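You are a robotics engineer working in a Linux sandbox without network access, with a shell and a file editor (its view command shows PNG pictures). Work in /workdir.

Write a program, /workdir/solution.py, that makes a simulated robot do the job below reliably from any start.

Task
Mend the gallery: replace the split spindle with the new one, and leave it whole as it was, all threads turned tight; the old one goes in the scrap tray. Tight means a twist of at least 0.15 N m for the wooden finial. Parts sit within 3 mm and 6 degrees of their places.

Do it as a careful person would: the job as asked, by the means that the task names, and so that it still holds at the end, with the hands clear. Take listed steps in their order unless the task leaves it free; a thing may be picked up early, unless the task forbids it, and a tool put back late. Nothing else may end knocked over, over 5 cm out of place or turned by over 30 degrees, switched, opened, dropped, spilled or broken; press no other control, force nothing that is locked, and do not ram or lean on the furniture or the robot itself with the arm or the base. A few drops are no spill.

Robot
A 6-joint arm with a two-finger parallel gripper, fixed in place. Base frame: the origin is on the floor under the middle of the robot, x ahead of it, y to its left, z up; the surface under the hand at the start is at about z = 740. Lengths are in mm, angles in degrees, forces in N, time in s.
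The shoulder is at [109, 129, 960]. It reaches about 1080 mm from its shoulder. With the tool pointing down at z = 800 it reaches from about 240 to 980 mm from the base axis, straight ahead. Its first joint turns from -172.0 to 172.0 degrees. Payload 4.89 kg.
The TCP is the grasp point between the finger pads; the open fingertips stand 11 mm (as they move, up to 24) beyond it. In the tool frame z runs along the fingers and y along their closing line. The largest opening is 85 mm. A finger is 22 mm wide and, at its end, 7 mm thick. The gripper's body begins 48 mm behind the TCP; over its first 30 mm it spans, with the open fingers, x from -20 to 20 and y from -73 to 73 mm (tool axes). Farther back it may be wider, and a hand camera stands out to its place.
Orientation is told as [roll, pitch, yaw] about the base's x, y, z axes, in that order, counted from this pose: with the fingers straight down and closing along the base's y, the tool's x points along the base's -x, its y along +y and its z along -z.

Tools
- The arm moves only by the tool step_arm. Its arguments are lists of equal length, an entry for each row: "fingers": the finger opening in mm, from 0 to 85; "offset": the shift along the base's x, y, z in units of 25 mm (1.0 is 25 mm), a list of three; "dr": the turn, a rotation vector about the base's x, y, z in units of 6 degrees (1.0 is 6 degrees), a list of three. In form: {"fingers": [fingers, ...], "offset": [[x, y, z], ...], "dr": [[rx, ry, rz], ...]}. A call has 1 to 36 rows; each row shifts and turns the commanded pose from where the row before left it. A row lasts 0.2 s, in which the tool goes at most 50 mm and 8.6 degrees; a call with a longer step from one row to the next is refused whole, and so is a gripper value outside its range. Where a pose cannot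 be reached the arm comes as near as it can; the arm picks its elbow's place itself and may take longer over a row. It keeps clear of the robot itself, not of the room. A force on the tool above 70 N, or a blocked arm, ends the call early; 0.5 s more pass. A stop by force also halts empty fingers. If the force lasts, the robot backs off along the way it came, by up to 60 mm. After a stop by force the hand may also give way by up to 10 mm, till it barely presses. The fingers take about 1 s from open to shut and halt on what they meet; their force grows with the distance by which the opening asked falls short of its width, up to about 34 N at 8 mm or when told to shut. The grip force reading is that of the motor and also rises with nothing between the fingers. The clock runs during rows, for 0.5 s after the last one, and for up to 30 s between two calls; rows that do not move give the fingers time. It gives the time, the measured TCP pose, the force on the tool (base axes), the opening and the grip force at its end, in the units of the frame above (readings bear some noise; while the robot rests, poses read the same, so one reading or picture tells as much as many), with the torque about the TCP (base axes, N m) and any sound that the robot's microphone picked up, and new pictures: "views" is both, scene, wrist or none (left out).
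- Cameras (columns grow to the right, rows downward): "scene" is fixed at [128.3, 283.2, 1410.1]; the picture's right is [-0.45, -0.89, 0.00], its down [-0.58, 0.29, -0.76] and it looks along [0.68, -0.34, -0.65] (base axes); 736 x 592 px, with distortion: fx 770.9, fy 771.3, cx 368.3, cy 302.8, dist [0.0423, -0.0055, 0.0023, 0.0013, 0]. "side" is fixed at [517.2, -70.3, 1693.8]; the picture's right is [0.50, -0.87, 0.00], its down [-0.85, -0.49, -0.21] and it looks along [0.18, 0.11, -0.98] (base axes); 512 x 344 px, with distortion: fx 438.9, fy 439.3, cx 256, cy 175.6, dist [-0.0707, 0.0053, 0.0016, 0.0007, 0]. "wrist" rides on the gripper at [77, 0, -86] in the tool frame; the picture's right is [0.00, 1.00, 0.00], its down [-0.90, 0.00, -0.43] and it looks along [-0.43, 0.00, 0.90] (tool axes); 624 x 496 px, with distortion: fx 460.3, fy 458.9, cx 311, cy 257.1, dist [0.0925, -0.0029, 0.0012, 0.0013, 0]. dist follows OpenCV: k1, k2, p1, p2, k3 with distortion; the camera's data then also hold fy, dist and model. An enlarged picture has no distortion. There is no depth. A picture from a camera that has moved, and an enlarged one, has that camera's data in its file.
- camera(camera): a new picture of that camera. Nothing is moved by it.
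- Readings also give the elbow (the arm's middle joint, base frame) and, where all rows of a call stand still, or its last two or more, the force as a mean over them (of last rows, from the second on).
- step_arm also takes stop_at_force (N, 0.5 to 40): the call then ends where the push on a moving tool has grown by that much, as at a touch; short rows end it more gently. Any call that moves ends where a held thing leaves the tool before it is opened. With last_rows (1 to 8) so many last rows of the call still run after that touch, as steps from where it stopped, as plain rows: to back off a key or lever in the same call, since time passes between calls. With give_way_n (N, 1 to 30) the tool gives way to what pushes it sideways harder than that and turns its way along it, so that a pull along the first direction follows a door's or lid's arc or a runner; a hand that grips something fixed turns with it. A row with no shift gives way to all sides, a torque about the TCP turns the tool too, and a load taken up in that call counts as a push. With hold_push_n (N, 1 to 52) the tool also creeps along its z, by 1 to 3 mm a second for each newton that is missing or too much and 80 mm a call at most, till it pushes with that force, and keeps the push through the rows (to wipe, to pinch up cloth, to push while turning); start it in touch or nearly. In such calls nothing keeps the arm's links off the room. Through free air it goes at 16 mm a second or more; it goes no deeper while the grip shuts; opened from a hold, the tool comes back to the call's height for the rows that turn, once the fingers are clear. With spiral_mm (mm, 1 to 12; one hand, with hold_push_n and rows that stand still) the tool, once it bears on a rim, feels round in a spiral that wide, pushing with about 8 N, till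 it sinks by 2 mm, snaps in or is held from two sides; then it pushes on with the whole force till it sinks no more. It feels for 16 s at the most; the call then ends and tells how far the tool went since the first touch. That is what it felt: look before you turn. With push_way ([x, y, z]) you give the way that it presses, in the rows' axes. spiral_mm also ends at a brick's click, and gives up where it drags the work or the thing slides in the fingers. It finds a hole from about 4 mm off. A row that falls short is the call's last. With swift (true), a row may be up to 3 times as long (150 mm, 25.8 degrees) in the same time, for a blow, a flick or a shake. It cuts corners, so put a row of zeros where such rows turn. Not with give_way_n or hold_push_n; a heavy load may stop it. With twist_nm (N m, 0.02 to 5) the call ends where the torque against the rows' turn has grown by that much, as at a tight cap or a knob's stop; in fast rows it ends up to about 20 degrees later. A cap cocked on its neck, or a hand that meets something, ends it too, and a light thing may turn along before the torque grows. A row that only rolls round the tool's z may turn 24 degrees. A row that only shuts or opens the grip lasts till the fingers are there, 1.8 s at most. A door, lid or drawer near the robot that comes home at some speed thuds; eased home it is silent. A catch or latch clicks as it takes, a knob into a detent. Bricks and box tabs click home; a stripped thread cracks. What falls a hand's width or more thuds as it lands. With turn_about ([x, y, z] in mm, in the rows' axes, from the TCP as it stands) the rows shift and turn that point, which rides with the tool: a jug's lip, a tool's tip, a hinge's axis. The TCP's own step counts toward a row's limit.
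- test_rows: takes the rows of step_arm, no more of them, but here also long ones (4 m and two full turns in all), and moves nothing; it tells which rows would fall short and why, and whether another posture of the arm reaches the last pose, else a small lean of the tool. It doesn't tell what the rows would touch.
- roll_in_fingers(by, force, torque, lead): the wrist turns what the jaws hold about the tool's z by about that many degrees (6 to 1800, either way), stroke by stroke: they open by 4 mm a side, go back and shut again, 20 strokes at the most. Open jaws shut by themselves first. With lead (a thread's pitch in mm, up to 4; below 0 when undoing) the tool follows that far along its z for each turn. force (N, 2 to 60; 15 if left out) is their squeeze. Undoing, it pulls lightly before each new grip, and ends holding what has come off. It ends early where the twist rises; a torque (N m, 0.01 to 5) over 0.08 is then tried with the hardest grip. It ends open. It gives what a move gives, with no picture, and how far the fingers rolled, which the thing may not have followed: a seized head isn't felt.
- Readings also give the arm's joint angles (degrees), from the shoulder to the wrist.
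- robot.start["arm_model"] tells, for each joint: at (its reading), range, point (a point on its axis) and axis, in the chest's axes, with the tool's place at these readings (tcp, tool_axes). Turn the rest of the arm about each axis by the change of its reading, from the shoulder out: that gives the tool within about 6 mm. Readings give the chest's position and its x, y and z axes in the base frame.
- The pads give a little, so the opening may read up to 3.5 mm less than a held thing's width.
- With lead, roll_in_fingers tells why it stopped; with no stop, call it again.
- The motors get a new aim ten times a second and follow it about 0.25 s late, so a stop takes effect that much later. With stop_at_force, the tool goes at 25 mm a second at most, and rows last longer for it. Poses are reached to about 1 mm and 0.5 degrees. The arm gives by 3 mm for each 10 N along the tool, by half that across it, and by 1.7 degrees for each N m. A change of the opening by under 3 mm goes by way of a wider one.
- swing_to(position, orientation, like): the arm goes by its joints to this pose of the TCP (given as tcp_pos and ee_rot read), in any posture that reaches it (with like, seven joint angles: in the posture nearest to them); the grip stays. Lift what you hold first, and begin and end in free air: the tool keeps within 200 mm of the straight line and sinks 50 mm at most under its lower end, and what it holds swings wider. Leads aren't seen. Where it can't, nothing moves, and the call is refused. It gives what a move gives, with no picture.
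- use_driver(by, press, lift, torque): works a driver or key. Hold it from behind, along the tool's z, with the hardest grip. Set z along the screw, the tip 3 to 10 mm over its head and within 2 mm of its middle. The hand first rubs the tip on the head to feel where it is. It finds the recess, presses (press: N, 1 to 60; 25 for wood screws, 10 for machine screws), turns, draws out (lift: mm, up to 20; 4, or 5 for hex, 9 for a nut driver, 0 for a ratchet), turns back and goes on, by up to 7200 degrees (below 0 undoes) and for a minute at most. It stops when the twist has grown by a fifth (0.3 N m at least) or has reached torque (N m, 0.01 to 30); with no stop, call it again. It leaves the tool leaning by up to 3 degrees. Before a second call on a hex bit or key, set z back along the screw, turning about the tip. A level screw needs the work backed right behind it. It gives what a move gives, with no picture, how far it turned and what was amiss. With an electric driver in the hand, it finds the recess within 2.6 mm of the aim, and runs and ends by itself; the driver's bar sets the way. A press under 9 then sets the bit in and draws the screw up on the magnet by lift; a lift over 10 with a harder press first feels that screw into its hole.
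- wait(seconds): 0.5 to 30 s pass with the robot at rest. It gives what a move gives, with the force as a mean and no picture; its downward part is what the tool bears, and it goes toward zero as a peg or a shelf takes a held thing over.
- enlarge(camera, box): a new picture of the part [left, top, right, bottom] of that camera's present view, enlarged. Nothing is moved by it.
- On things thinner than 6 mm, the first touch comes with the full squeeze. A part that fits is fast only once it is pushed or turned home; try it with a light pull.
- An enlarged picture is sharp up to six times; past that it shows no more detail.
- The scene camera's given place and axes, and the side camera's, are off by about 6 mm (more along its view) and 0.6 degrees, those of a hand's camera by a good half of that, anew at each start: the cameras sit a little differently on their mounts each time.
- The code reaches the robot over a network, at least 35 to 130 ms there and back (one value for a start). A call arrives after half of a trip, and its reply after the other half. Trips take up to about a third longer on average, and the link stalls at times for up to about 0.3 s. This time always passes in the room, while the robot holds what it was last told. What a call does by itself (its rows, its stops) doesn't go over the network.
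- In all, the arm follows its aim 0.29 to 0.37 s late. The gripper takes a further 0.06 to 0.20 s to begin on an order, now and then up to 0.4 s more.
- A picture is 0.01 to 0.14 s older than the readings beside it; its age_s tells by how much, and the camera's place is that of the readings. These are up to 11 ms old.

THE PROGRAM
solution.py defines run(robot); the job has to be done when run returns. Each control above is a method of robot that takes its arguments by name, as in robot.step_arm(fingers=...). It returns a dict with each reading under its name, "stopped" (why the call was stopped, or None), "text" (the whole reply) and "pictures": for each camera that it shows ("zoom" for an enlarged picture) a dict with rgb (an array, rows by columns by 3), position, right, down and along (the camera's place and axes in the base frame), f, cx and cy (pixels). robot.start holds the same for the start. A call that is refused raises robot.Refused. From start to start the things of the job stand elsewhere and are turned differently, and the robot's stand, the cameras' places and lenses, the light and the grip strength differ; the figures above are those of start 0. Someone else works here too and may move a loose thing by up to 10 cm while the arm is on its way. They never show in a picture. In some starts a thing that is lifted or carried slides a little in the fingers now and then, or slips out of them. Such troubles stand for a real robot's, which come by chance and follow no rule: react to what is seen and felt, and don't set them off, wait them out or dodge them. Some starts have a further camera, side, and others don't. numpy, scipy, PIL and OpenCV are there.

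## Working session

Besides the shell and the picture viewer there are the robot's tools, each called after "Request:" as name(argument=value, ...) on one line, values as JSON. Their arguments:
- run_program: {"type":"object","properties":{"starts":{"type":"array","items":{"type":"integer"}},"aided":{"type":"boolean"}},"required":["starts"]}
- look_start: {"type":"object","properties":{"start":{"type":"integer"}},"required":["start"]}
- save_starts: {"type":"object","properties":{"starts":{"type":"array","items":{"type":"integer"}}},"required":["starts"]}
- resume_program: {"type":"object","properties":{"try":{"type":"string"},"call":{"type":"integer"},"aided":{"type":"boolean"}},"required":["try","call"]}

Start 0 reads:
time: 0.0
tcp_pos: [558.4, -47.7, 1072.2]
ee_rot: [0.0, 0.0, 0.0]
force: [0.0, -0.1, 0.1]
ft_torque: [0.03, 0.0, 0.01]
opening: 85.0
grasp_force: 0.0
joint angles: [-21.0, -0.4, 0.0, 100.8, 100.4, 90.0, -21.0]
elbow: [64.8, 9.7, 1388.0]
chest position: [0.1, -0.0, 960.0]
chest axes: [[1.0, 0.0, 0.0], [0.0, 1.0, 0.0], [0.0, 0.0, 1.0]]
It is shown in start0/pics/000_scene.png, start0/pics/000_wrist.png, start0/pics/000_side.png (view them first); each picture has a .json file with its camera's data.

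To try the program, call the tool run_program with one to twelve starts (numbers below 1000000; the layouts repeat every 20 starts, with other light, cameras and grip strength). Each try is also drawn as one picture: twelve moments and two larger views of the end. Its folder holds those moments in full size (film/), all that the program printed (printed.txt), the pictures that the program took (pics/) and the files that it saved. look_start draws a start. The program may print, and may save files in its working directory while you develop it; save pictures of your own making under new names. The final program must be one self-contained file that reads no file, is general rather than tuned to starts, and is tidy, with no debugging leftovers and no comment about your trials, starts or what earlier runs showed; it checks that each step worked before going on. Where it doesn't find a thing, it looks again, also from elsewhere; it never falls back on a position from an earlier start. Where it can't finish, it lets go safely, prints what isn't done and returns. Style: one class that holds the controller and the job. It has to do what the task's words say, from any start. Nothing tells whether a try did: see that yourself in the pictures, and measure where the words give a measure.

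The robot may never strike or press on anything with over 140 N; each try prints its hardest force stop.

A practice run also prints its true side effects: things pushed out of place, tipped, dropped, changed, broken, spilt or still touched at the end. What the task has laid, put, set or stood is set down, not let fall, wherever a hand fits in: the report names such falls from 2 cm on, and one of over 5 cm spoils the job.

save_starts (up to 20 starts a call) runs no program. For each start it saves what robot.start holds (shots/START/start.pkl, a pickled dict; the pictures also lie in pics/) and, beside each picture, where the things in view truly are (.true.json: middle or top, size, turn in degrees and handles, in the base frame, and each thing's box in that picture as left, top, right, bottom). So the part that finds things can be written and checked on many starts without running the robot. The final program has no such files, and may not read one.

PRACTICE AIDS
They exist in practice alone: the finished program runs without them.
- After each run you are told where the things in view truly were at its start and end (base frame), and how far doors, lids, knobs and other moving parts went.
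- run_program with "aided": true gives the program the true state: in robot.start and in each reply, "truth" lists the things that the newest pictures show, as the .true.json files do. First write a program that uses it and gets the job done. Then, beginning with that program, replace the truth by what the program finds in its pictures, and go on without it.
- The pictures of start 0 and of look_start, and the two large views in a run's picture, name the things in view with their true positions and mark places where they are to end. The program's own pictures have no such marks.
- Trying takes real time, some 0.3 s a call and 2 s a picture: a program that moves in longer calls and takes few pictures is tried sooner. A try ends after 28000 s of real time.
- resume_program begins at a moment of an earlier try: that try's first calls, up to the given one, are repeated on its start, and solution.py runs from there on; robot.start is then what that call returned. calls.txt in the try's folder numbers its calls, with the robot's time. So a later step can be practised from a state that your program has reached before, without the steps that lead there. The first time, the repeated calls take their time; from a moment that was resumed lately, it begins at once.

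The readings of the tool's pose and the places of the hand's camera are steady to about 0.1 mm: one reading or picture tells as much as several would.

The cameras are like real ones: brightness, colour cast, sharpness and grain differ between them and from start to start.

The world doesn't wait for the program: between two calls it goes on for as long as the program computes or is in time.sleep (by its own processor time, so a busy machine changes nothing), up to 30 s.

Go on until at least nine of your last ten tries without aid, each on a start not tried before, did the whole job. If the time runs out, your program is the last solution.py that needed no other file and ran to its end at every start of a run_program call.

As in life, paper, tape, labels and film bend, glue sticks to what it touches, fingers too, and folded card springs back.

```bash
cd /workdir; ls -laR . | head -50; cat start0/pics/*.json; nproc; free -g; python3 -V
```

```text
.:
total 16
drwxr-xr-x  4 agent agent 4096 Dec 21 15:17 .
drwxr-xr-x 22 root  root  4096 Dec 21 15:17 ..
drwxr-xr-x  2 agent agent 4096 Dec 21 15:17 pics
drwxr-xr-x  3 agent agent 4096 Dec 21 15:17 start0

./pics:
total 8
drwxr-xr-x 2 agent agent 4096 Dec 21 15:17 .
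drwxr-xr-x 4 agent agent 4096 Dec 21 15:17 ..

./start0:
total 12
drwxr-xr-x 3 agent agent 4096 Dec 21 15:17 .
drwxr-xr-x 4 agent agent 4096 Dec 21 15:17 ..
drwxr-xr-x 2 agent agent 4096 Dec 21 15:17 pics

./start0/pics:
total 1120
drwxr-xr-x 2 agent agent   4096 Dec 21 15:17 .
drwxr-xr-x 3 agent agent   4096 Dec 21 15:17 ..
-rw-r--r-- 1 agent agent    275 Jan  1  1970 000_scene.json
-rw-r--r-- 1 agent agent 531662 Jan  1  1970 000_scene.png
-rw-r--r-- 1 agent agent    272 Jan  1  1970 000_side.json
-rw-r--r-- 1 agent agent 228359 Jan  1  1970 000_side.png
-rw-r--r-- 1 agent agent    272 Jan  1  1970 000_wrist.json
-rw-r--r-- 1 agent agent 363534 Jan  1  1970 000_wrist.png
{"position": [128.3, 283.2, 1410.1], "right": [-0.4475, -0.8943, 0.0], "down": [-0.5842, 0.2923, -0.7571], "along": [0.6771, -0.3388, -0.6532], "f": 770.9, "cx": 368.3, "cy": 302.8, "fy": 771.3, "dist": [0.0423, -0.0055, 0.0023, 0.0013, 0], "model": "radial", "age_s": 0.052}{"position": [517.2, -70.3, 1693.8], "right": [0.4965, -0.868, 0.0], "down": [-0.8481, -0.4851, -0.213], "along": [0.1849, 0.1057, -0.9771], "f": 438.9, "cx": 256.0, "cy": 175.6, "fy": 439.3, "dist": [-0.0707, 0.0053, 0.0016, 0.0007, 0], "model": "radial", "age_s": 0.032}{"position": [481.1, -46.6, 1157.9], "right": [-0.0007, 1.0, 0.0017], "down": [0.9019, -0.0001, 0.4319], "along": [0.4319, 0.0018, -0.9019], "f": 460.3, "cx": 311.0, "cy": 257.1, "fy": 458.9, "dist": [0.0925, -0.0029, 0.0012, 0.0013, 0], "model": "radial", "age_s": 0.019}2
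               total        used        free      shared  buff/cache   available
Mem:               3           0           3           0           0           3
Swap:              0           0           0
Python 3.13.15
```

View /workdir/start0/pics/000_scene.png

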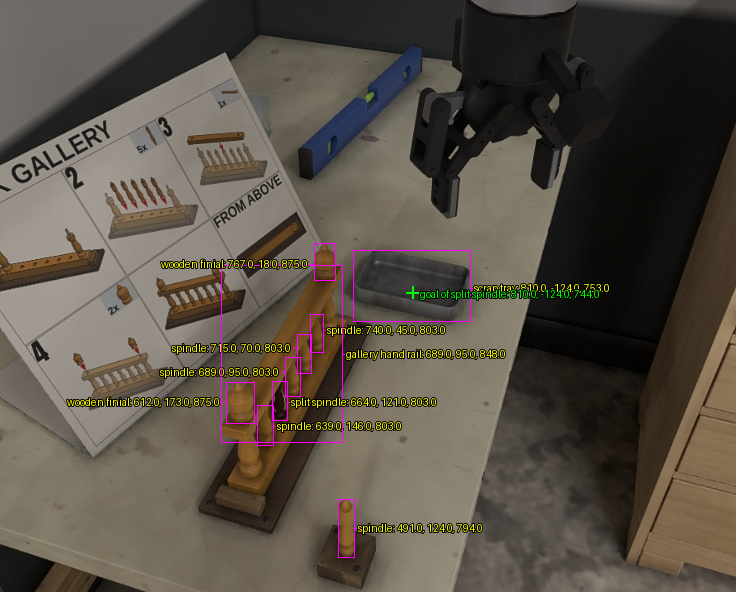

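View /workdir/start0/pics/000_wrist.png

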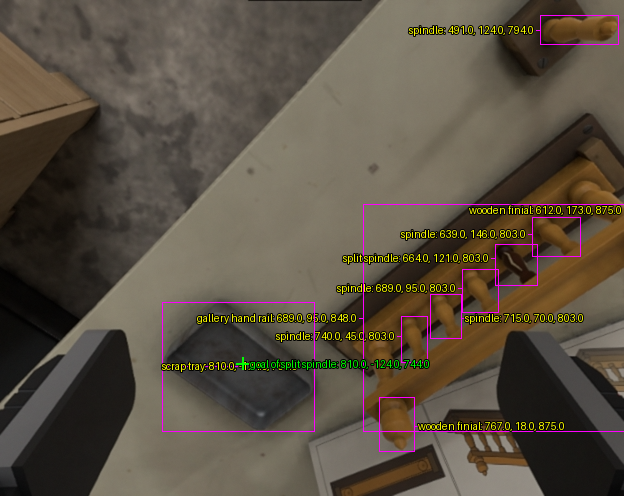

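View /workdir/start0/pics/000_side.png

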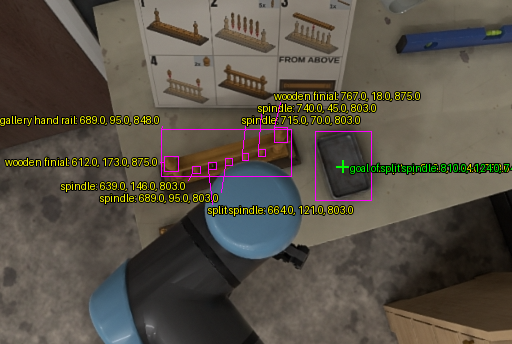

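Request:
save_starts(starts=[0,1,2,3,4,5,6,7,8,9,10,11,12,13,14,15,16,17,18,19])

```text
shots/0: start.pkl, pics/000_scene.true.json, pics/000_wrist.true.json, pics/000_side.true.json
shots/1: start.pkl, pics/000_scene.true.json, pics/000_wrist.true.json, pics/000_side.true.json
shots/2: start.pkl, pics/000_scene.true.json, pics/000_wrist.true.json, pics/000_side.true.json
shots/3: start.pkl, pics/000_scene.true.json, pics/000_wrist.true.json, pics/000_side.true.json
shots/4: start.pkl, pics/000_scene.true.json, pics/000_wrist.true.json, pics/000_side.true.json
shots/5: start.pkl, pics/000_scene.true.json, pics/000_wrist.true.json, pics/000_side.true.json
shots/6: start.pkl, pics/000_scene.true.json, pics/000_wrist.true.json, pics/000_side.true.json
shots/7: start.pkl, pics/000_scene.true.json, pics/000_wrist.true.json, pics/000_side.true.json
shots/8: start.pkl, pics/000_scene.true.json, pics/000_wrist.true.json, pics/000_side.true.json
shots/9: start.pkl, pics/000_scene.true.json, pics/000_wrist.true.json, pics/000_side.true.json
shots/10: start.pkl, pics/000_scene.true.json, pics/000_wrist.true.json, pics/000_side.true.json
shots/11: start.pkl, pics/000_scene.true.json, pics/000_wrist.true.json, pics/000_side.true.json
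shots/12: start.pkl, pics/000_scene.true.json, pics/000_wrist.true.json, pics/000_side.true.json
shots/13: start.pkl, pics/000_scene.true.json, pics/000_wrist.true.json, pics/000_side.true.json
shots/14: start.pkl, pics/000_scene.true.json, pics/000_wrist.true.json, pics/000_side.true.json
shots/15: start.pkl, pics/000_scene.true.json, pics/000_wrist.true.json, pics/000_side.true.json
shots/16: start.pkl, pics/000_scene.true.json, pics/000_wrist.true.json, pics/000_side.true.json
shots/17: start.pkl, pics/000_scene.true.json, pics/000_wrist.true.json, pics/000_side.true.json
shots/18: start.pkl, pics/000_scene.true.json, pics/000_wrist.true.json, pics/000_side.true.json
shots/19: start.pkl, pics/000_scene.true.json, pics/000_wrist.true.json, pics/000_side.true.json
```

```bash
cd /workdir; ls shots/0 shots/0/pics; cat shots/0/pics/000_scene.true.json; python3 -c "
import pickle
s=pickle.load(open('shots/0/start.pkl','rb'))
for k,v in s.items():
    if k=='pictures':
        for c,p in v.items(): print(c,{a:(b if a!='rgb' else b.shape) for a,b in p.items()})
    else: print(k,repr(v))
"
```

```text
shots/0:
pics
start.pkl

shots/0/pics:
000_scene.json
000_scene.png
000_scene.true.json
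000_side.json
000_side.png
000_side.true.json
000_wrist.json
000_wrist.png
000_wrist.true.json
{"time_s": 0.0, "things": [{"name": "spindle", "centre": [639.0, 146.0, 803.0], "size": [14.0, 14.0, 92.0], "yaw": -45.0, "tilt": 0, "foot_top_z": [757.0, 849.0], "box": [257, 405, 273, 445]}, {"name": "spindle", "centre": [491.0, 124.0, 794.0], "size": [14.0, 14.0, 92.0], "yaw": -45.0, "tilt": 0, "foot_top_z": [748.0, 840.0], "box": [338, 499, 354, 557]}, {"name": "spindle", "centre": [689.0, 95.0, 803.0], "size": [14.0, 14.0, 92.0], "yaw": -45.0, "tilt": 0, "foot_top_z": [757.0, 849.0], "box": [285, 357, 300, 396]}, {"name": "spindle", "centre": [715.0, 70.0, 803.0], "size": [14.0, 14.0, 92.0], "yaw": -45.0, "tilt": 0, "foot_top_z": [757.0, 849.0], "box": [297, 334, 311, 373]}, {"name": "spindle", "centre": [740.0, 45.0, 803.0], "size": [14.0, 14.0, 92.0], "yaw": -45.0, "tilt": 0, "foot_top_z": [757.0, 849.0], "box": [310, 314, 323, 352]}, {"name": "gallery hand rail", "centre": [689.0, 95.0, 848.0], "size": [260.0, 26.0, 14.0], "yaw": -45.0, "tilt": 0, "foot_top_z": [841.0, 855.0], "box": [221, 265, 342, 442]}, {"name": "wooden finial", "centre": [612.0, 173.0, 875.0], "size": [24.0, 24.0, 41.0], "yaw": -45.0, "tilt": 0, "foot_top_z": [855.0, 896.0], "box": [226, 382, 254, 423]}, {"name": "wooden finial", "centre": [767.0, 18.0, 875.0], "size": [24.0, 24.0, 41.0], "yaw": -45.0, "tilt": 0, "foot_top_z": [855.0, 896.0], "box": [314, 243, 335, 280]}, {"name": "split spindle", "centre": [664.0, 121.0, 803.0], "size": [14.0, 14.0, 92.0], "yaw": -45.0, "tilt": 0, "foot_top_z": [757.0, 849.0], "box": [272, 381, 287, 420]}, {"name": "scrap tray", "top": [810.0, -124.0, 744.0], "size": [80.0, 130.0], "yaw": -45.0}, {"name": "scrap tray", "centre": [810.0, -124.0, 753.0], "size": [90.0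, 140.0, 26.0], "yaw": -45.0, "tilt": 0, "foot_top_z": [740.0, 766.0], "box": [353, 250, 470, 321]}]}stopped None
text 'time: 0.0\ntcp_pos: [558.4, -47.7, 1072.2]\nee_rot: [0.0, 0.0, 0.0]\nforce: [0.0, -0.1, 0.1]\nft_torque: [0.03, 0.0, 0.01]\nopening: 85.0\ngrasp_force: 0.0\njoint angles: [-21.0, -0.4, 0.0, 100.8, 100.4, 90.0, -21.0]\nelbow: [64.8, 9.7, 1388.0]\nchest position: [0.1, -0.0, 960.0]\nchest axes: [[1.0, 0.0, 0.0], [0.0, 1.0, 0.0], [0.0, 0.0, 1.0]]'
time 0.0
tcp_pos [558.4, -47.7, 1072.2]
ee_rot [0.0, 0.0, 0.0]
force [0.0, -0.1, 0.1]
ft_torque [0.03, 0.0, 0.01]
opening 85.0
grasp_force 0.0
joint angles [-21.0, -0.4, 0.0, 100.8, 100.4, 90.0, -21.0]
elbow [64.8, 9.7, 1388.0]
chest position [0.1, -0.0, 960.0]
chest axes [[1.0, 0.0, 0.0], [0.0, 1.0, 0.0], [0.0, 0.0, 1.0]]
scene {'position': array([ 128.3,  283.2, 1410.1]), 'right': array([-0.4475, -0.8943,  0.    ]), 'down': array([-0.5842,  0.2923, -0.7571]), 'along': array([ 0.6771, -0.3388, -0.6532]), 'f': 770.9, 'cx': 368.3, 'cy': 302.8, 'fy': 771.3, 'dist': array([ 0.0423, -0.0055,  0.0023,  0.0013,  0.    ]), 'model': 'radial', 'age_s': 0.052, 'rgb': (592, 736, 3)}
wrist {'position': array([ 481.1,  -46.6, 1157.9]), 'right': array([-7.0e-04,  1.0e+00,  1.7e-03]), 'down': array([ 9.019e-01, -1.000e-04,  4.319e-01]), 'along': array([ 0.4319,  0.0018, -0.9019]), 'f': 460.3, 'cx': 311.0, 'cy': 257.1, 'fy': 458.9, 'dist': array([ 0.0925, -0.0029,  0.0012,  0.0013,  0.    ]), 'model': 'radial', 'age_s': 0.019, 'rgb': (496, 624, 3)}
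side {'position': array([ 517.2,  -70.3, 1693.8]), 'right': array([ 0.4965, -0.868 ,  0.    ]), 'down': array([-0.8481, -0.4851, -0.213 ]), 'along': array([ 0.1849,  0.1057, -0.9771]), 'f': 438.9, 'cx': 256.0, 'cy': 175.6, 'fy': 439.3, 'dist': array([-0.0707,  0.0053,  0.0016,  0.0007,  0.    ]), 'model': 'radial', 'age_s': 0.032, 'rgb': (344, 512, 3)}
arm_model {'at': [-20.96, -0.4, 0.0, 100.83, 100.42, 90.0, -20.95], 'range': [[-170.0, 170.0], [-95.0, 112.0], [0.0, 0.0], [2.0, 164.0], [-66.0, 273.0], [-170.0, 170.0], [-175.0, 175.0]], 'point': [[60.0, 0.0, 0.0], [109.4, 128.9, 0.0], [109.4, 128.9, 0.0], [59.7, 7.6, 425.0], [419.7, -130.3, 354.0], [465.2, -11.7, 354.0], [558.5, -47.5, 254.0]], 'axis': [[0.0, 0.0, 1.0], [0.3577, 0.9338, 0.0], [0.0, 0.0, 0.0], [0.3577, 0.9338, 0.0], [-0.3577, -0.9338, 0.0], [-0.9338, 0.3577, 0.0001], [-0.0001, 0.0, -1.0]], 'slides': [False, False, False, False, False, False, False], 'tcp': [558.5, -47.5, 112.0], 'tool_axes': [[-1.0, 0.0001, 0.0001], [0.0001, 1.0, 0.0], [-0.0001, 0.0, -1.0]]}
```

```bash
cd /workdir; cat > ov.py <<'E'
import pickle,json,glob,numpy as np
from PIL import Image
for s in range(20):
    st=pickle.load(open(f'shots/{s}/start.pkl','rb'))
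    th={}
    for f in glob.glob(f'shots/{s}/pics/*.true.json'):
        for t in json.load(open(f))['things']:
            if 'centre' in t: th[(t['name'],tuple(t['centre']))]=t
    print('---',s,st['tcp_pos'],st['ee_rot'],st['chest position'],list(st['pictures']),st['pictures']['scene']['position'],st['pictures']['scene']['rgb'].shape,st['pictures']['wrist']['rgb'].shape,st['pictures']['wrist']['f'])
    for k in sorted(th): 
        t=th[k]; print('   ',t['name'],t['centre'],t['size'],t['yaw'],t['foot_top_z'])
for c in ['scene','wrist']:
  for g in range(0,20,6):
    ims=[Image.fromarray(pickle.load(open(f'shots/{s}/start.pkl','rb'))['pictures'][c]['rgb']) for s in range(g,min(20,g+6))]
    W=max(i.width for i in ims);H=max(i.height for i in ims)
    M=Image.new('RGB',(W*3,H*2))
    for i,im in enumerate(ims): M.paste(im,((i%3)*W,(i//3)*H))
    M.save(f'm_{c}_{g}.png')
E
python3 ov.py
```

```text
--- 0 [558.4, -47.7, 1072.2] [0.0, 0.0, 0.0] [0.1, -0.0, 960.0] ['scene', 'wrist', 'side'] [ 128.3  283.2 1410.1] (592, 736, 3) (496, 624, 3) 460.3
    gallery hand rail [689.0, 95.0, 848.0] [260.0, 26.0, 14.0] -45.0 [841.0, 855.0]
    scrap tray [810.0, -124.0, 753.0] [90.0, 140.0, 26.0] -45.0 [740.0, 766.0]
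    spindle [491.0, 124.0, 794.0] [14.0, 14.0, 92.0] -45.0 [748.0, 840.0]
    spindle [639.0, 146.0, 803.0] [14.0, 14.0, 92.0] -45.0 [757.0, 849.0]
    spindle [689.0, 95.0, 803.0] [14.0, 14.0, 92.0] -45.0 [757.0, 849.0]
    spindle [715.0, 70.0, 803.0] [14.0, 14.0, 92.0] -45.0 [757.0, 849.0]
    spindle [740.0, 45.0, 803.0] [14.0, 14.0, 92.0] -45.0 [757.0, 849.0]
    split spindle [664.0, 121.0, 803.0] [14.0, 14.0, 92.0] -45.0 [757.0, 849.0]
    wooden finial [612.0, 173.0, 875.0] [24.0, 24.0, 41.0] -45.0 [855.0, 896.0]
    wooden finial [767.0, 18.0, 875.0] [24.0, 24.0, 41.0] -45.0 [855.0, 896.0]
--- 1 [379.3, 294.8, 1073.4] [0.0, 0.0, 0.0] [-0.1, -0.1, 959.8] ['scene', 'wrist', 'side'] [-135.7  432.9 1567.3] (592, 736, 3) (496, 624, 3) 460.3
    gallery hand rail [270.0, 655.0, 848.0] [260.0, 26.0, 14.0] 0.0 [841.0, 855.0]
    scrap tray [420.0, 569.0, 753.0] [90.0, 140.0, 26.0] -86.0 [740.0, 766.0]
    spindle [110.0, 535.0, 794.0] [14.0, 14.0, 92.0] 0.0 [748.0, 840.0]
    spindle [198.0, 655.0, 803.0] [14.0, 14.0, 92.0] 0.0 [757.0, 849.0]
    spindle [270.0, 655.0, 803.0] [14.0, 14.0, 92.0] 0.0 [757.0, 849.0]
    spindle [306.0, 655.0, 803.0] [14.0, 14.0, 92.0] 0.0 [757.0, 849.0]
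    spindle [342.0, 655.0, 803.0] [14.0, 14.0, 92.0] 0.0 [757.0, 849.0]
    split spindle [234.0, 655.0, 803.0] [14.0, 14.0, 92.0] 0.0 [757.0, 849.0]
    wooden finial [160.0, 655.0, 875.0] [24.0, 24.0, 41.0] 0.0 [855.0, 896.0]
    wooden finial [380.0, 655.0, 875.0] [24.0, 24.0, 41.0] 0.0 [855.0, 896.0]
--- 2 [461.5, 292.6, 1111.9] [0.0, -0.1, -0.1] [-0.1, -0.1, 959.9] ['scene', 'wrist', 'side'] [-391.6   22.2 1673.1] (592, 736, 3) (496, 624, 3) 460.3
    gallery hand rail [370.0, 605.0, 848.0] [260.0, 26.0, 14.0] 0.0 [841.0, 855.0]
    scrap tray [291.0, 471.0, 753.0] [90.0, 140.0, 26.0] 5.0 [740.0, 766.0]
    spindle [210.0, 485.0, 794.0] [14.0, 14.0, 92.0] 0.0 [748.0, 840.0]
    spindle [298.0, 605.0, 803.0] [14.0, 14.0, 92.0] 0.0 [757.0, 849.0]
    spindle [370.0, 605.0, 803.0] [14.0, 14.0, 92.0] 0.0 [757.0, 849.0]
    spindle [406.0, 605.0, 803.0] [14.0, 14.0, 92.0] 0.0 [757.0, 849.0]
    spindle [442.0, 605.0, 803.0] [14.0, 14.0, 92.0] 0.0 [757.0, 849.0]
    split spindle [334.0, 605.0, 803.0] [14.0, 14.0, 92.0] 0.0 [757.0, 849.0]
    wooden finial [260.0, 605.0, 875.0] [24.0, 24.0, 41.0] 0.0 [855.0, 896.0]
    wooden finial [480.0, 605.0, 875.0] [24.0, 24.0, 41.0] 0.0 [855.0, 896.0]
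--- 3 [510.0, -387.3, 1062.6] [0.0, 0.0, 0.0] [0.0, 0.0, 960.1] ['scene', 'wrist', 'side'] [ 696.  -711.9 1501.5] (592, 736, 3) (496, 624, 3) 460.3
    gallery hand rail [689.0, 25.0, 848.0] [260.0, 26.0, 14.0] -45.0 [841.0, 855.0]
    spindle [491.0, 53.0, 794.0] [14.0, 14.0, 92.0] -45.0 [748.0, 840.0]
    spindle [639.0, 76.0, 803.0] [14.0, 14.0, 92.0] -45.0 [757.0, 849.0]
    spindle [689.0, 25.0, 803.0] [14.0, 14.0, 92.0] -45.0 [757.0, 849.0]
    spindle [715.0, -1.0, 803.0] [14.0, 14.0, 92.0] -45.0 [757.0, 849.0]
    spindle [740.0, -26.0, 803.0] [14.0, 14.0, 92.0] -45.0 [757.0, 849.0]
    split spindle [664.0, 50.0, 803.0] [14.0, 14.0, 92.0] -45.0 [757.0, 849.0]
    wooden finial [612.0, 103.0, 875.0] [24.0, 24.0, 41.0] -45.0 [855.0, 896.0]
    wooden finial [767.0, -53.0, 875.0] [24.0, 24.0, 41.0] -45.0 [855.0, 896.0]
--- 4 [437.8, 175.6, 1064.1] [0.0, 0.0, 0.0] [-0.0, -0.1, 959.7] ['scene', 'wrist', 'side'] [ 951.7  308.9 1606.3] (592, 736, 3) (496, 624, 3) 460.3
    gallery hand rail [420.0, 505.0, 848.0] [260.0, 26.0, 14.0] 0.0 [841.0, 855.0]
    spindle [260.0, 385.0, 794.0] [14.0, 14.0, 92.0] 0.0 [748.0, 840.0]
    spindle [348.0, 505.0, 803.0] [14.0, 14.0, 92.0] 0.0 [757.0, 849.0]
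    spindle [420.0, 505.0, 803.0] [14.0, 14.0, 92.0] 0.0 [757.0, 849.0]
    spindle [456.0, 505.0, 803.0] [14.0, 14.0, 92.0] 0.0 [757.0, 849.0]
    spindle [492.0, 505.0, 803.0] [14.0, 14.0, 92.0] 0.0 [757.0, 849.0]
    split spindle [384.0, 505.0, 803.0] [14.0, 14.0, 92.0] 0.0 [757.0, 849.0]
    wooden finial [310.0, 505.0, 875.0] [24.0, 24.0, 41.0] 0.0 [855.0, 896.0]
    wooden finial [530.0, 505.0, 875.0] [24.0, 24.0, 41.0] 0.0 [855.0, 896.0]
--- 5 [449.6, 405.8, 1036.2] [0.0, 0.0, 0.0] [-0.1, -0.1, 959.8] ['scene', 'wrist', 'side'] [ 785.6  327.4 1552.5] (592, 736, 3) (496, 624, 3) 460.3
    gallery hand rail [370.0, 705.0, 848.0] [260.0, 26.0, 14.0] 0.0 [841.0, 855.0]
    scrap tray [610.0, 635.0, 753.0] [90.0, 140.0, 26.0] 0.0 [740.0, 766.0]
    spindle [210.0, 585.0, 794.0] [14.0, 14.0, 92.0] 0.0 [748.0, 840.0]
    spindle [298.0, 705.0, 803.0] [14.0, 14.0, 92.0] 0.0 [757.0, 849.0]
    spindle [370.0, 705.0, 803.0] [14.0, 14.0, 92.0] 0.0 [757.0, 849.0]
    spindle [406.0, 705.0, 803.0] [14.0, 14.0, 92.0] 0.0 [757.0, 849.0]
    spindle [442.0, 705.0, 803.0] [14.0, 14.0, 92.0] 0.0 [757.0, 849.0]
    split spindle [334.0, 705.0, 803.0] [14.0, 14.0, 92.0] 0.0 [757.0, 849.0]
    wooden finial [260.0, 705.0, 875.0] [24.0, 24.0, 41.0] 0.0 [855.0, 896.0]
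    wooden finial [480.0, 705.0, 875.0] [24.0, 24.0, 41.0] 0.0 [855.0, 896.0]
--- 6 [241.4, 506.0, 1140.3] [0.0, 0.0, 0.0] [0.1, -0.2, 960.2] ['scene', 'wrist', 'side'] [1156.1  310.2 1404.7] (592, 736, 3) (496, 624, 3) 460.3
    gallery hand rail [470.0, 705.0, 848.0] [260.0, 26.0, 14.0] 0.0 [841.0, 855.0]
    spindle [310.0, 585.0, 794.0] [14.0, 14.0, 92.0] 0.0 [748.0, 840.0]
    spindle [398.0, 705.0, 803.0] [14.0, 14.0, 92.0] 0.0 [757.0, 849.0]
    spindle [470.0, 705.0, 803.0] [14.0, 14.0, 92.0] 0.0 [757.0, 849.0]
    spindle [506.0, 705.0, 803.0] [14.0, 14.0, 92.0] 0.0 [757.0, 849.0]
    spindle [542.0, 705.0, 803.0] [14.0, 14.0, 92.0] 0.0 [757.0, 849.0]
    split spindle [434.0, 705.0, 803.0] [14.0, 14.0, 92.0] 0.0 [757.0, 849.0]
    wooden finial [360.0, 705.0, 875.0] [24.0, 24.0, 41.0] 0.0 [855.0, 896.0]
    wooden finial [580.0, 705.0, 875.0] [24.0, 24.0, 41.0] 0.0 [855.0, 896.0]
--- 7 [243.5, -500.3, 1078.3] [0.0, 0.0, 0.0] [-0.1, -0.0, 959.9] ['scene', 'wrist', 'side'] [ 247.3   34.7 1560.2] (592, 736, 3) (496, 624, 3) 460.3
    gallery hand rail [655.0, -320.0, 848.0] [260.0, 26.0, 14.0] -90.0 [841.0, 855.0]
    spindle [535.0, -160.0, 794.0] [14.0, 14.0, 92.0] -90.0 [748.0, 840.0]
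    spindle [655.0, -392.0, 803.0] [14.0, 14.0, 92.0] -90.0 [757.0, 849.0]
    spindle [655.0, -356.0, 803.0] [14.0, 14.0, 92.0] -90.0 [757.0, 849.0]
    spindle [655.0, -320.0, 803.0] [14.0, 14.0, 92.0] -90.0 [757.0, 849.0]
    spindle [655.0, -248.0, 803.0] [14.0, 14.0, 92.0] -90.0 [757.0, 849.0]
    split spindle [655.0, -284.0, 803.0] [14.0, 14.0, 92.0] -90.0 [757.0, 849.0]
    wooden finial [655.0, -430.0, 875.0] [24.0, 24.0, 41.0] -90.0 [855.0, 896.0]
    wooden finial [655.0, -210.0, 875.0] [24.0, 24.0, 41.0] -90.0 [855.0, 896.0]
--- 8 [445.0, 285.2, 1129.0] [0.0, -0.1, 0.0] [-0.1, -0.0, 959.9] ['scene', 'wrist', 'side'] [1005.1 -386.6 1561. ] (592, 736, 3) (496, 624, 3) 460.3
    gallery hand rail [760.0, 166.0, 848.0] [260.0, 26.0, 14.0] -45.0 [841.0, 855.0]
    spindle [562.0, 194.0, 794.0] [14.0, 14.0, 92.0] -45.0 [748.0, 840.0]
    spindle [709.0, 217.0, 803.0] [14.0, 14.0, 92.0] -45.0 [757.0, 849.0]
    spindle [760.0, 166.0, 803.0] [14.0, 14.0, 92.0] -45.0 [757.0, 849.0]
    spindle [786.0, 141.0, 803.0] [14.0, 14.0, 92.0] -45.0 [757.0, 849.0]
    spindle [811.0, 115.0, 803.0] [14.0, 14.0, 92.0] -45.0 [757.0, 849.0]
    split spindle [735.0, 192.0, 803.0] [14.0, 14.0, 92.0] -45.0 [757.0, 849.0]
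    wooden finial [682.0, 244.0, 875.0] [24.0, 24.0, 41.0] -45.0 [855.0, 896.0]
    wooden finial [838.0, 88.0, 875.0] [24.0, 24.0, 41.0] -45.0 [855.0, 896.0]
--- 9 [293.3, 521.5, 1099.3] [0.0, 0.0, 0.0] [0.1, 0.1, 959.9] ['scene', 'wrist', 'side'] [1065.6  -17.5 1806.7] (592, 736, 3) (496, 624, 3) 460.3
    gallery hand rail [420.0, 605.0, 848.0] [260.0, 26.0, 14.0] 0.0 [841.0, 855.0]
    scrap tray [422.0, 487.0, 753.0] [90.0, 140.0, 26.0] 100.0 [740.0, 766.0]
    spindle [260.0, 485.0, 794.0] [14.0, 14.0, 92.0] 0.0 [748.0, 840.0]
    spindle [348.0, 605.0, 803.0] [14.0, 14.0, 92.0] 0.0 [757.0, 849.0]
    spindle [420.0, 605.0, 803.0] [14.0, 14.0, 92.0] 0.0 [757.0, 849.0]
    spindle [456.0, 605.0, 803.0] [14.0, 14.0, 92.0] 0.0 [757.0, 849.0]
    spindle [492.0, 605.0, 803.0] [14.0, 14.0, 92.0] 0.0 [757.0, 849.0]
    split spindle [384.0, 605.0, 803.0] [14.0, 14.0, 92.0] 0.0 [757.0, 849.0]
    wooden finial [310.0, 605.0, 875.0] [24.0, 24.0, 41.0] 0.0 [855.0, 896.0]
    wooden finial [530.0, 605.0, 875.0] [24.0, 24.0, 41.0] 0.0 [855.0, 896.0]
--- 10 [559.7, 35.3, 1091.0] [0.0, -0.1, 0.0] [-0.1, -0.1, 960.1] ['scene', 'wrist', 'side'] [ 120.4 -609.3 1554.8] (592, 736, 3) (496, 624, 3) 460.3
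    gallery hand rail [655.0, -320.0, 848.0] [260.0, 26.0, 14.0] -90.0 [841.0, 855.0]
    spindle [535.0, -160.0, 794.0] [14.0, 14.0, 92.0] -90.0 [748.0, 840.0]
    spindle [655.0, -392.0, 803.0] [14.0, 14.0, 92.0] -90.0 [757.0, 849.0]
    spindle [655.0, -356.0, 803.0] [14.0, 14.0, 92.0] -90.0 [757.0, 849.0]
    spindle [655.0, -320.0, 803.0] [14.0, 14.0, 92.0] -90.0 [757.0, 849.0]
    spindle [655.0, -248.0, 803.0] [14.0, 14.0, 92.0] -90.0 [757.0, 849.0]
    split spindle [655.0, -284.0, 803.0] [14.0, 14.0, 92.0] -90.0 [757.0, 849.0]
    wooden finial [655.0, -430.0, 875.0] [24.0, 24.0, 41.0] -90.0 [855.0, 896.0]
    wooden finial [655.0, -210.0, 875.0] [24.0, 24.0, 41.0] -90.0 [855.0, 896.0]
--- 11 [136.9, 543.5, 1118.6] [0.0, 0.0, 0.0] [0.0, 0.2, 959.9] ['scene', 'wrist', 'side'] [-164.2  234.1 1477.5] (592, 736, 3) (496, 624, 3) 460.3
    gallery hand rail [320.0, 555.0, 848.0] [260.0, 26.0, 14.0] 0.0 [841.0, 855.0]
    spindle [160.0, 435.0, 794.0] [14.0, 14.0, 92.0] 0.0 [748.0, 840.0]
    spindle [248.0, 555.0, 803.0] [14.0, 14.0, 92.0] 0.0 [757.0, 849.0]
    spindle [320.0, 555.0, 803.0] [14.0, 14.0, 92.0] 0.0 [757.0, 849.0]
    spindle [356.0, 555.0, 803.0] [14.0, 14.0, 92.0] 0.0 [757.0, 849.0]
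    spindle [392.0, 555.0, 803.0] [14.0, 14.0, 92.0] 0.0 [757.0, 849.0]
    split spindle [284.0, 555.0, 803.0] [14.0, 14.0, 92.0] 0.0 [757.0, 849.0]
    wooden finial [210.0, 555.0, 875.0] [24.0, 24.0, 41.0] 0.0 [855.0, 896.0]
    wooden finial [430.0, 555.0, 875.0] [24.0, 24.0, 41.0] 0.0 [855.0, 896.0]
--- 12 [530.5, -182.6, 1094.6] [0.0, 0.0, 0.1] [-0.1, 0.1, 960.2] ['scene', 'wrist', 'side'] [   6.2 -750.9 1599.2] (592, 736, 3) (496, 624, 3) 460.3
    gallery hand rail [505.0, -420.0, 848.0] [260.0, 26.0, 14.0] -90.0 [841.0, 855.0]
    spindle [385.0, -260.0, 794.0] [14.0, 14.0, 92.0] -90.0 [748.0, 840.0]
    spindle [505.0, -492.0, 803.0] [14.0, 14.0, 92.0] -90.0 [757.0, 849.0]
    spindle [505.0, -456.0, 803.0] [14.0, 14.0, 92.0] -90.0 [757.0, 849.0]
    spindle [505.0, -420.0, 803.0] [14.0, 14.0, 92.0] -90.0 [757.0, 849.0]
    spindle [505.0, -348.0, 803.0] [14.0, 14.0, 92.0] -90.0 [757.0, 849.0]
    split spindle [505.0, -384.0, 803.0] [14.0, 14.0, 92.0] -90.0 [757.0, 849.0]
    wooden finial [505.0, -530.0, 875.0] [24.0, 24.0, 41.0] -90.0 [855.0, 896.0]
    wooden finial [505.0, -310.0, 875.0] [24.0, 24.0, 41.0] -90.0 [855.0, 896.0]
--- 13 [250.6, 501.3, 1134.5] [0.0, 0.0, 0.0] [0.2, -0.0, 960.1] ['scene', 'wrist', 'side'] [1002.9  188.9 1340. ] (592, 736, 3) (496, 624, 3) 460.3
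    gallery hand rail [370.0, 655.0, 848.0] [260.0, 26.0, 14.0] 0.0 [841.0, 855.0]
    spindle [210.0, 535.0, 794.0] [14.0, 14.0, 92.0] 0.0 [748.0, 840.0]
    spindle [298.0, 655.0, 803.0] [14.0, 14.0, 92.0] 0.0 [757.0, 849.0]
    spindle [370.0, 655.0, 803.0] [14.0, 14.0, 92.0] 0.0 [757.0, 849.0]
    spindle [406.0, 655.0, 803.0] [14.0, 14.0, 92.0] 0.0 [757.0, 849.0]
    spindle [442.0, 655.0, 803.0] [14.0, 14.0, 92.0] 0.0 [757.0, 849.0]
    split spindle [334.0, 655.0, 803.0] [14.0, 14.0, 92.0] 0.0 [757.0, 849.0]
    wooden finial [260.0, 655.0, 875.0] [24.0, 24.0, 41.0] 0.0 [855.0, 896.0]
    wooden finial [480.0, 655.0, 875.0] [24.0, 24.0, 41.0] 0.0 [855.0, 896.0]
--- 14 [361.9, 429.1, 1101.3] [0.0, 0.0, 0.0] [-0.1, -0.0, 959.9] ['scene', 'wrist', 'side'] [ 843.5 -413.4 1595.6] (592, 736, 3) (496, 624, 3) 460.3
    gallery hand rail [760.0, 166.0, 848.0] [260.0, 26.0, 14.0] -45.0 [841.0, 855.0]
    spindle [562.0, 194.0, 794.0] [14.0, 14.0, 92.0] -45.0 [748.0, 840.0]
    spindle [709.0, 217.0, 803.0] [14.0, 14.0, 92.0] -45.0 [757.0, 849.0]
    spindle [760.0, 166.0, 803.0] [14.0, 14.0, 92.0] -45.0 [757.0, 849.0]
    spindle [786.0, 141.0, 803.0] [14.0, 14.0, 92.0] -45.0 [757.0, 849.0]
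    spindle [811.0, 115.0, 803.0] [14.0, 14.0, 92.0] -45.0 [757.0, 849.0]
    split spindle [735.0, 192.0, 803.0] [14.0, 14.0, 92.0] -45.0 [757.0, 849.0]
    wooden finial [682.0, 244.0, 875.0] [24.0, 24.0, 41.0] -45.0 [855.0, 896.0]
    wooden finial [838.0, 88.0, 875.0] [24.0, 24.0, 41.0] -45.0 [855.0, 896.0]
--- 15 [354.1, -257.4, 1073.0] [0.0, 0.0, 0.0] [-0.1, 0.2, 960.0] ['scene', 'wrist', 'side'] [-428.5 -871.2 1343.2] (592, 736, 3) (496, 624, 3) 460.3
    gallery hand rail [307.0, -689.0, 848.0] [260.0, 26.0, 14.0] -135.0 [841.0, 855.0]
    spindle [257.0, -740.0, 803.0] [14.0, 14.0, 92.0] -135.0 [757.0, 849.0]
    spindle [282.0, -715.0, 803.0] [14.0, 14.0, 92.0] -135.0 [757.0, 849.0]
    spindle [307.0, -689.0, 803.0] [14.0, 14.0, 92.0] -135.0 [757.0, 849.0]
    spindle [336.0, -492.0, 794.0] [14.0, 14.0, 92.0] -135.0 [748.0, 840.0]
    spindle [358.0, -639.0, 803.0] [14.0, 14.0, 92.0] -135.0 [757.0, 849.0]
    split spindle [333.0, -664.0, 803.0] [14.0, 14.0, 92.0] -135.0 [757.0, 849.0]
    wooden finial [230.0, -767.0, 875.0] [24.0, 24.0, 41.0] -135.0 [855.0, 896.0]
    wooden finial [385.0, -612.0, 875.0] [24.0, 24.0, 41.0] -135.0 [855.0, 896.0]
--- 16 [262.4, -393.6, 1047.1] [0.0, 0.0, 0.0] [-0.2, 0.1, 960.1] ['scene', 'wrist', 'side'] [ 183.6 -824.7 1456.2] (592, 736, 3) (496, 624, 3) 460.3
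    gallery hand rail [605.0, -270.0, 848.0] [260.0, 26.0, 14.0] -90.0 [841.0, 855.0]
    scrap tray [509.0, -409.0, 753.0] [90.0, 140.0, 26.0] 3.0 [740.0, 766.0]
    spindle [485.0, -110.0, 794.0] [14.0, 14.0, 92.0] -90.0 [748.0, 840.0]
    spindle [605.0, -342.0, 803.0] [14.0, 14.0, 92.0] -90.0 [757.0, 849.0]
    spindle [605.0, -306.0, 803.0] [14.0, 14.0, 92.0] -90.0 [757.0, 849.0]
    spindle [605.0, -270.0, 803.0] [14.0, 14.0, 92.0] -90.0 [757.0, 849.0]
    spindle [605.0, -198.0, 803.0] [14.0, 14.0, 92.0] -90.0 [757.0, 849.0]
    split spindle [605.0, -234.0, 803.0] [14.0, 14.0, 92.0] -90.0 [757.0, 849.0]
    wooden finial [605.0, -380.0, 875.0] [24.0, 24.0, 41.0] -90.0 [855.0, 896.0]
    wooden finial [605.0, -160.0, 875.0] [24.0, 24.0, 41.0] -90.0 [855.0, 896.0]
--- 17 [29.6, 599.1, 1075.4] [0.0, 0.0, 0.0] [0.1, 0.1, 959.9] ['scene', 'wrist', 'side'] [ 831.9    3.1 1378.7] (592, 736, 3) (496, 624, 3) 460.3
    gallery hand rail [320.0, 605.0, 848.0] [260.0, 26.0, 14.0] 0.0 [841.0, 855.0]
    scrap tray [288.0, 448.0, 753.0] [90.0, 140.0, 26.0] -83.0 [740.0, 766.0]
    spindle [160.0, 485.0, 794.0] [14.0, 14.0, 92.0] 0.0 [748.0, 840.0]
    spindle [248.0, 605.0, 803.0] [14.0, 14.0, 92.0] 0.0 [757.0, 849.0]
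    spindle [320.0, 605.0, 803.0] [14.0, 14.0, 92.0] 0.0 [757.0, 849.0]
    spindle [356.0, 605.0, 803.0] [14.0, 14.0, 92.0] 0.0 [757.0, 849.0]
    spindle [392.0, 605.0, 803.0] [14.0, 14.0, 92.0] 0.0 [757.0, 849.0]
    split spindle [284.0, 605.0, 803.0] [14.0, 14.0, 92.0] 0.0 [757.0, 849.0]
    wooden finial [210.0, 605.0, 875.0] [24.0, 24.0, 41.0] 0.0 [855.0, 896.0]
    wooden finial [430.0, 605.0, 875.0] [24.0, 24.0, 41.0] 0.0 [855.0, 896.0]
--- 18 [457.6, 213.2, 1118.6] [0.0, -0.1, 0.0] [0.0, -0.0, 960.0] ['scene', 'wrist', 'side'] [-351.9  341.1 1799.2] (592, 736, 3) (496, 624, 3) 460.3
    gallery hand rail [370.0, 655.0, 848.0] [260.0, 26.0, 14.0] 0.0 [841.0, 855.0]
    spindle [210.0, 535.0, 794.0] [14.0, 14.0, 92.0] 0.0 [748.0, 840.0]
    spindle [298.0, 655.0, 803.0] [14.0, 14.0, 92.0] 0.0 [757.0, 849.0]
    spindle [370.0, 655.0, 803.0] [14.0, 14.0, 92.0] 0.0 [757.0, 849.0]
    spindle [406.0, 655.0, 803.0] [14.0, 14.0, 92.0] 0.0 [757.0, 849.0]
    spindle [442.0, 655.0, 803.0] [14.0, 14.0, 92.0] 0.0 [757.0, 849.0]
    split spindle [334.0, 655.0, 803.0] [14.0, 14.0, 92.0] 0.0 [757.0, 849.0]
    wooden finial [260.0, 655.0, 875.0] [24.0, 24.0, 41.0] 0.0 [855.0, 896.0]
    wooden finial [480.0, 655.0, 875.0] [24.0, 24.0, 41.0] 0.0 [855.0, 896.0]
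--- 19 [408.3, 267.9, 1072.9] [0.1, -0.1, -0.1] [0.1, 0.1, 960.0] ['scene', 'wrist', 'side'] [1115.6  164.  1326.8] (592, 736, 3) (496, 624, 3) 460.3
    gallery hand rail [470.0, 605.0, 848.0] [260.0, 26.0, 14.0] 0.0 [841.0, 855.0]
    spindle [310.0, 485.0, 794.0] [14.0, 14.0, 92.0] 0.0 [748.0, 840.0]
    spindle [398.0, 605.0, 803.0] [14.0, 14.0, 92.0] 0.0 [757.0, 849.0]
    spindle [470.0, 605.0, 803.0] [14.0, 14.0, 92.0] 0.0 [757.0, 849.0]
    spindle [506.0, 605.0, 803.0] [14.0, 14.0, 92.0] 0.0 [757.0, 849.0]
    spindle [542.0, 605.0, 803.0] [14.0, 14.0, 92.0] 0.0 [757.0, 849.0]
    split spindle [434.0, 605.0, 803.0] [14.0, 14.0, 92.0] 0.0 [757.0, 849.0]
    wooden finial [360.0, 605.0, 875.0] [24.0, 24.0, 41.0] 0.0 [855.0, 896.0]
    wooden finial [580.0, 605.0, 875.0] [24.0, 24.0, 41.0] 0.0 [855.0, 896.0]
```

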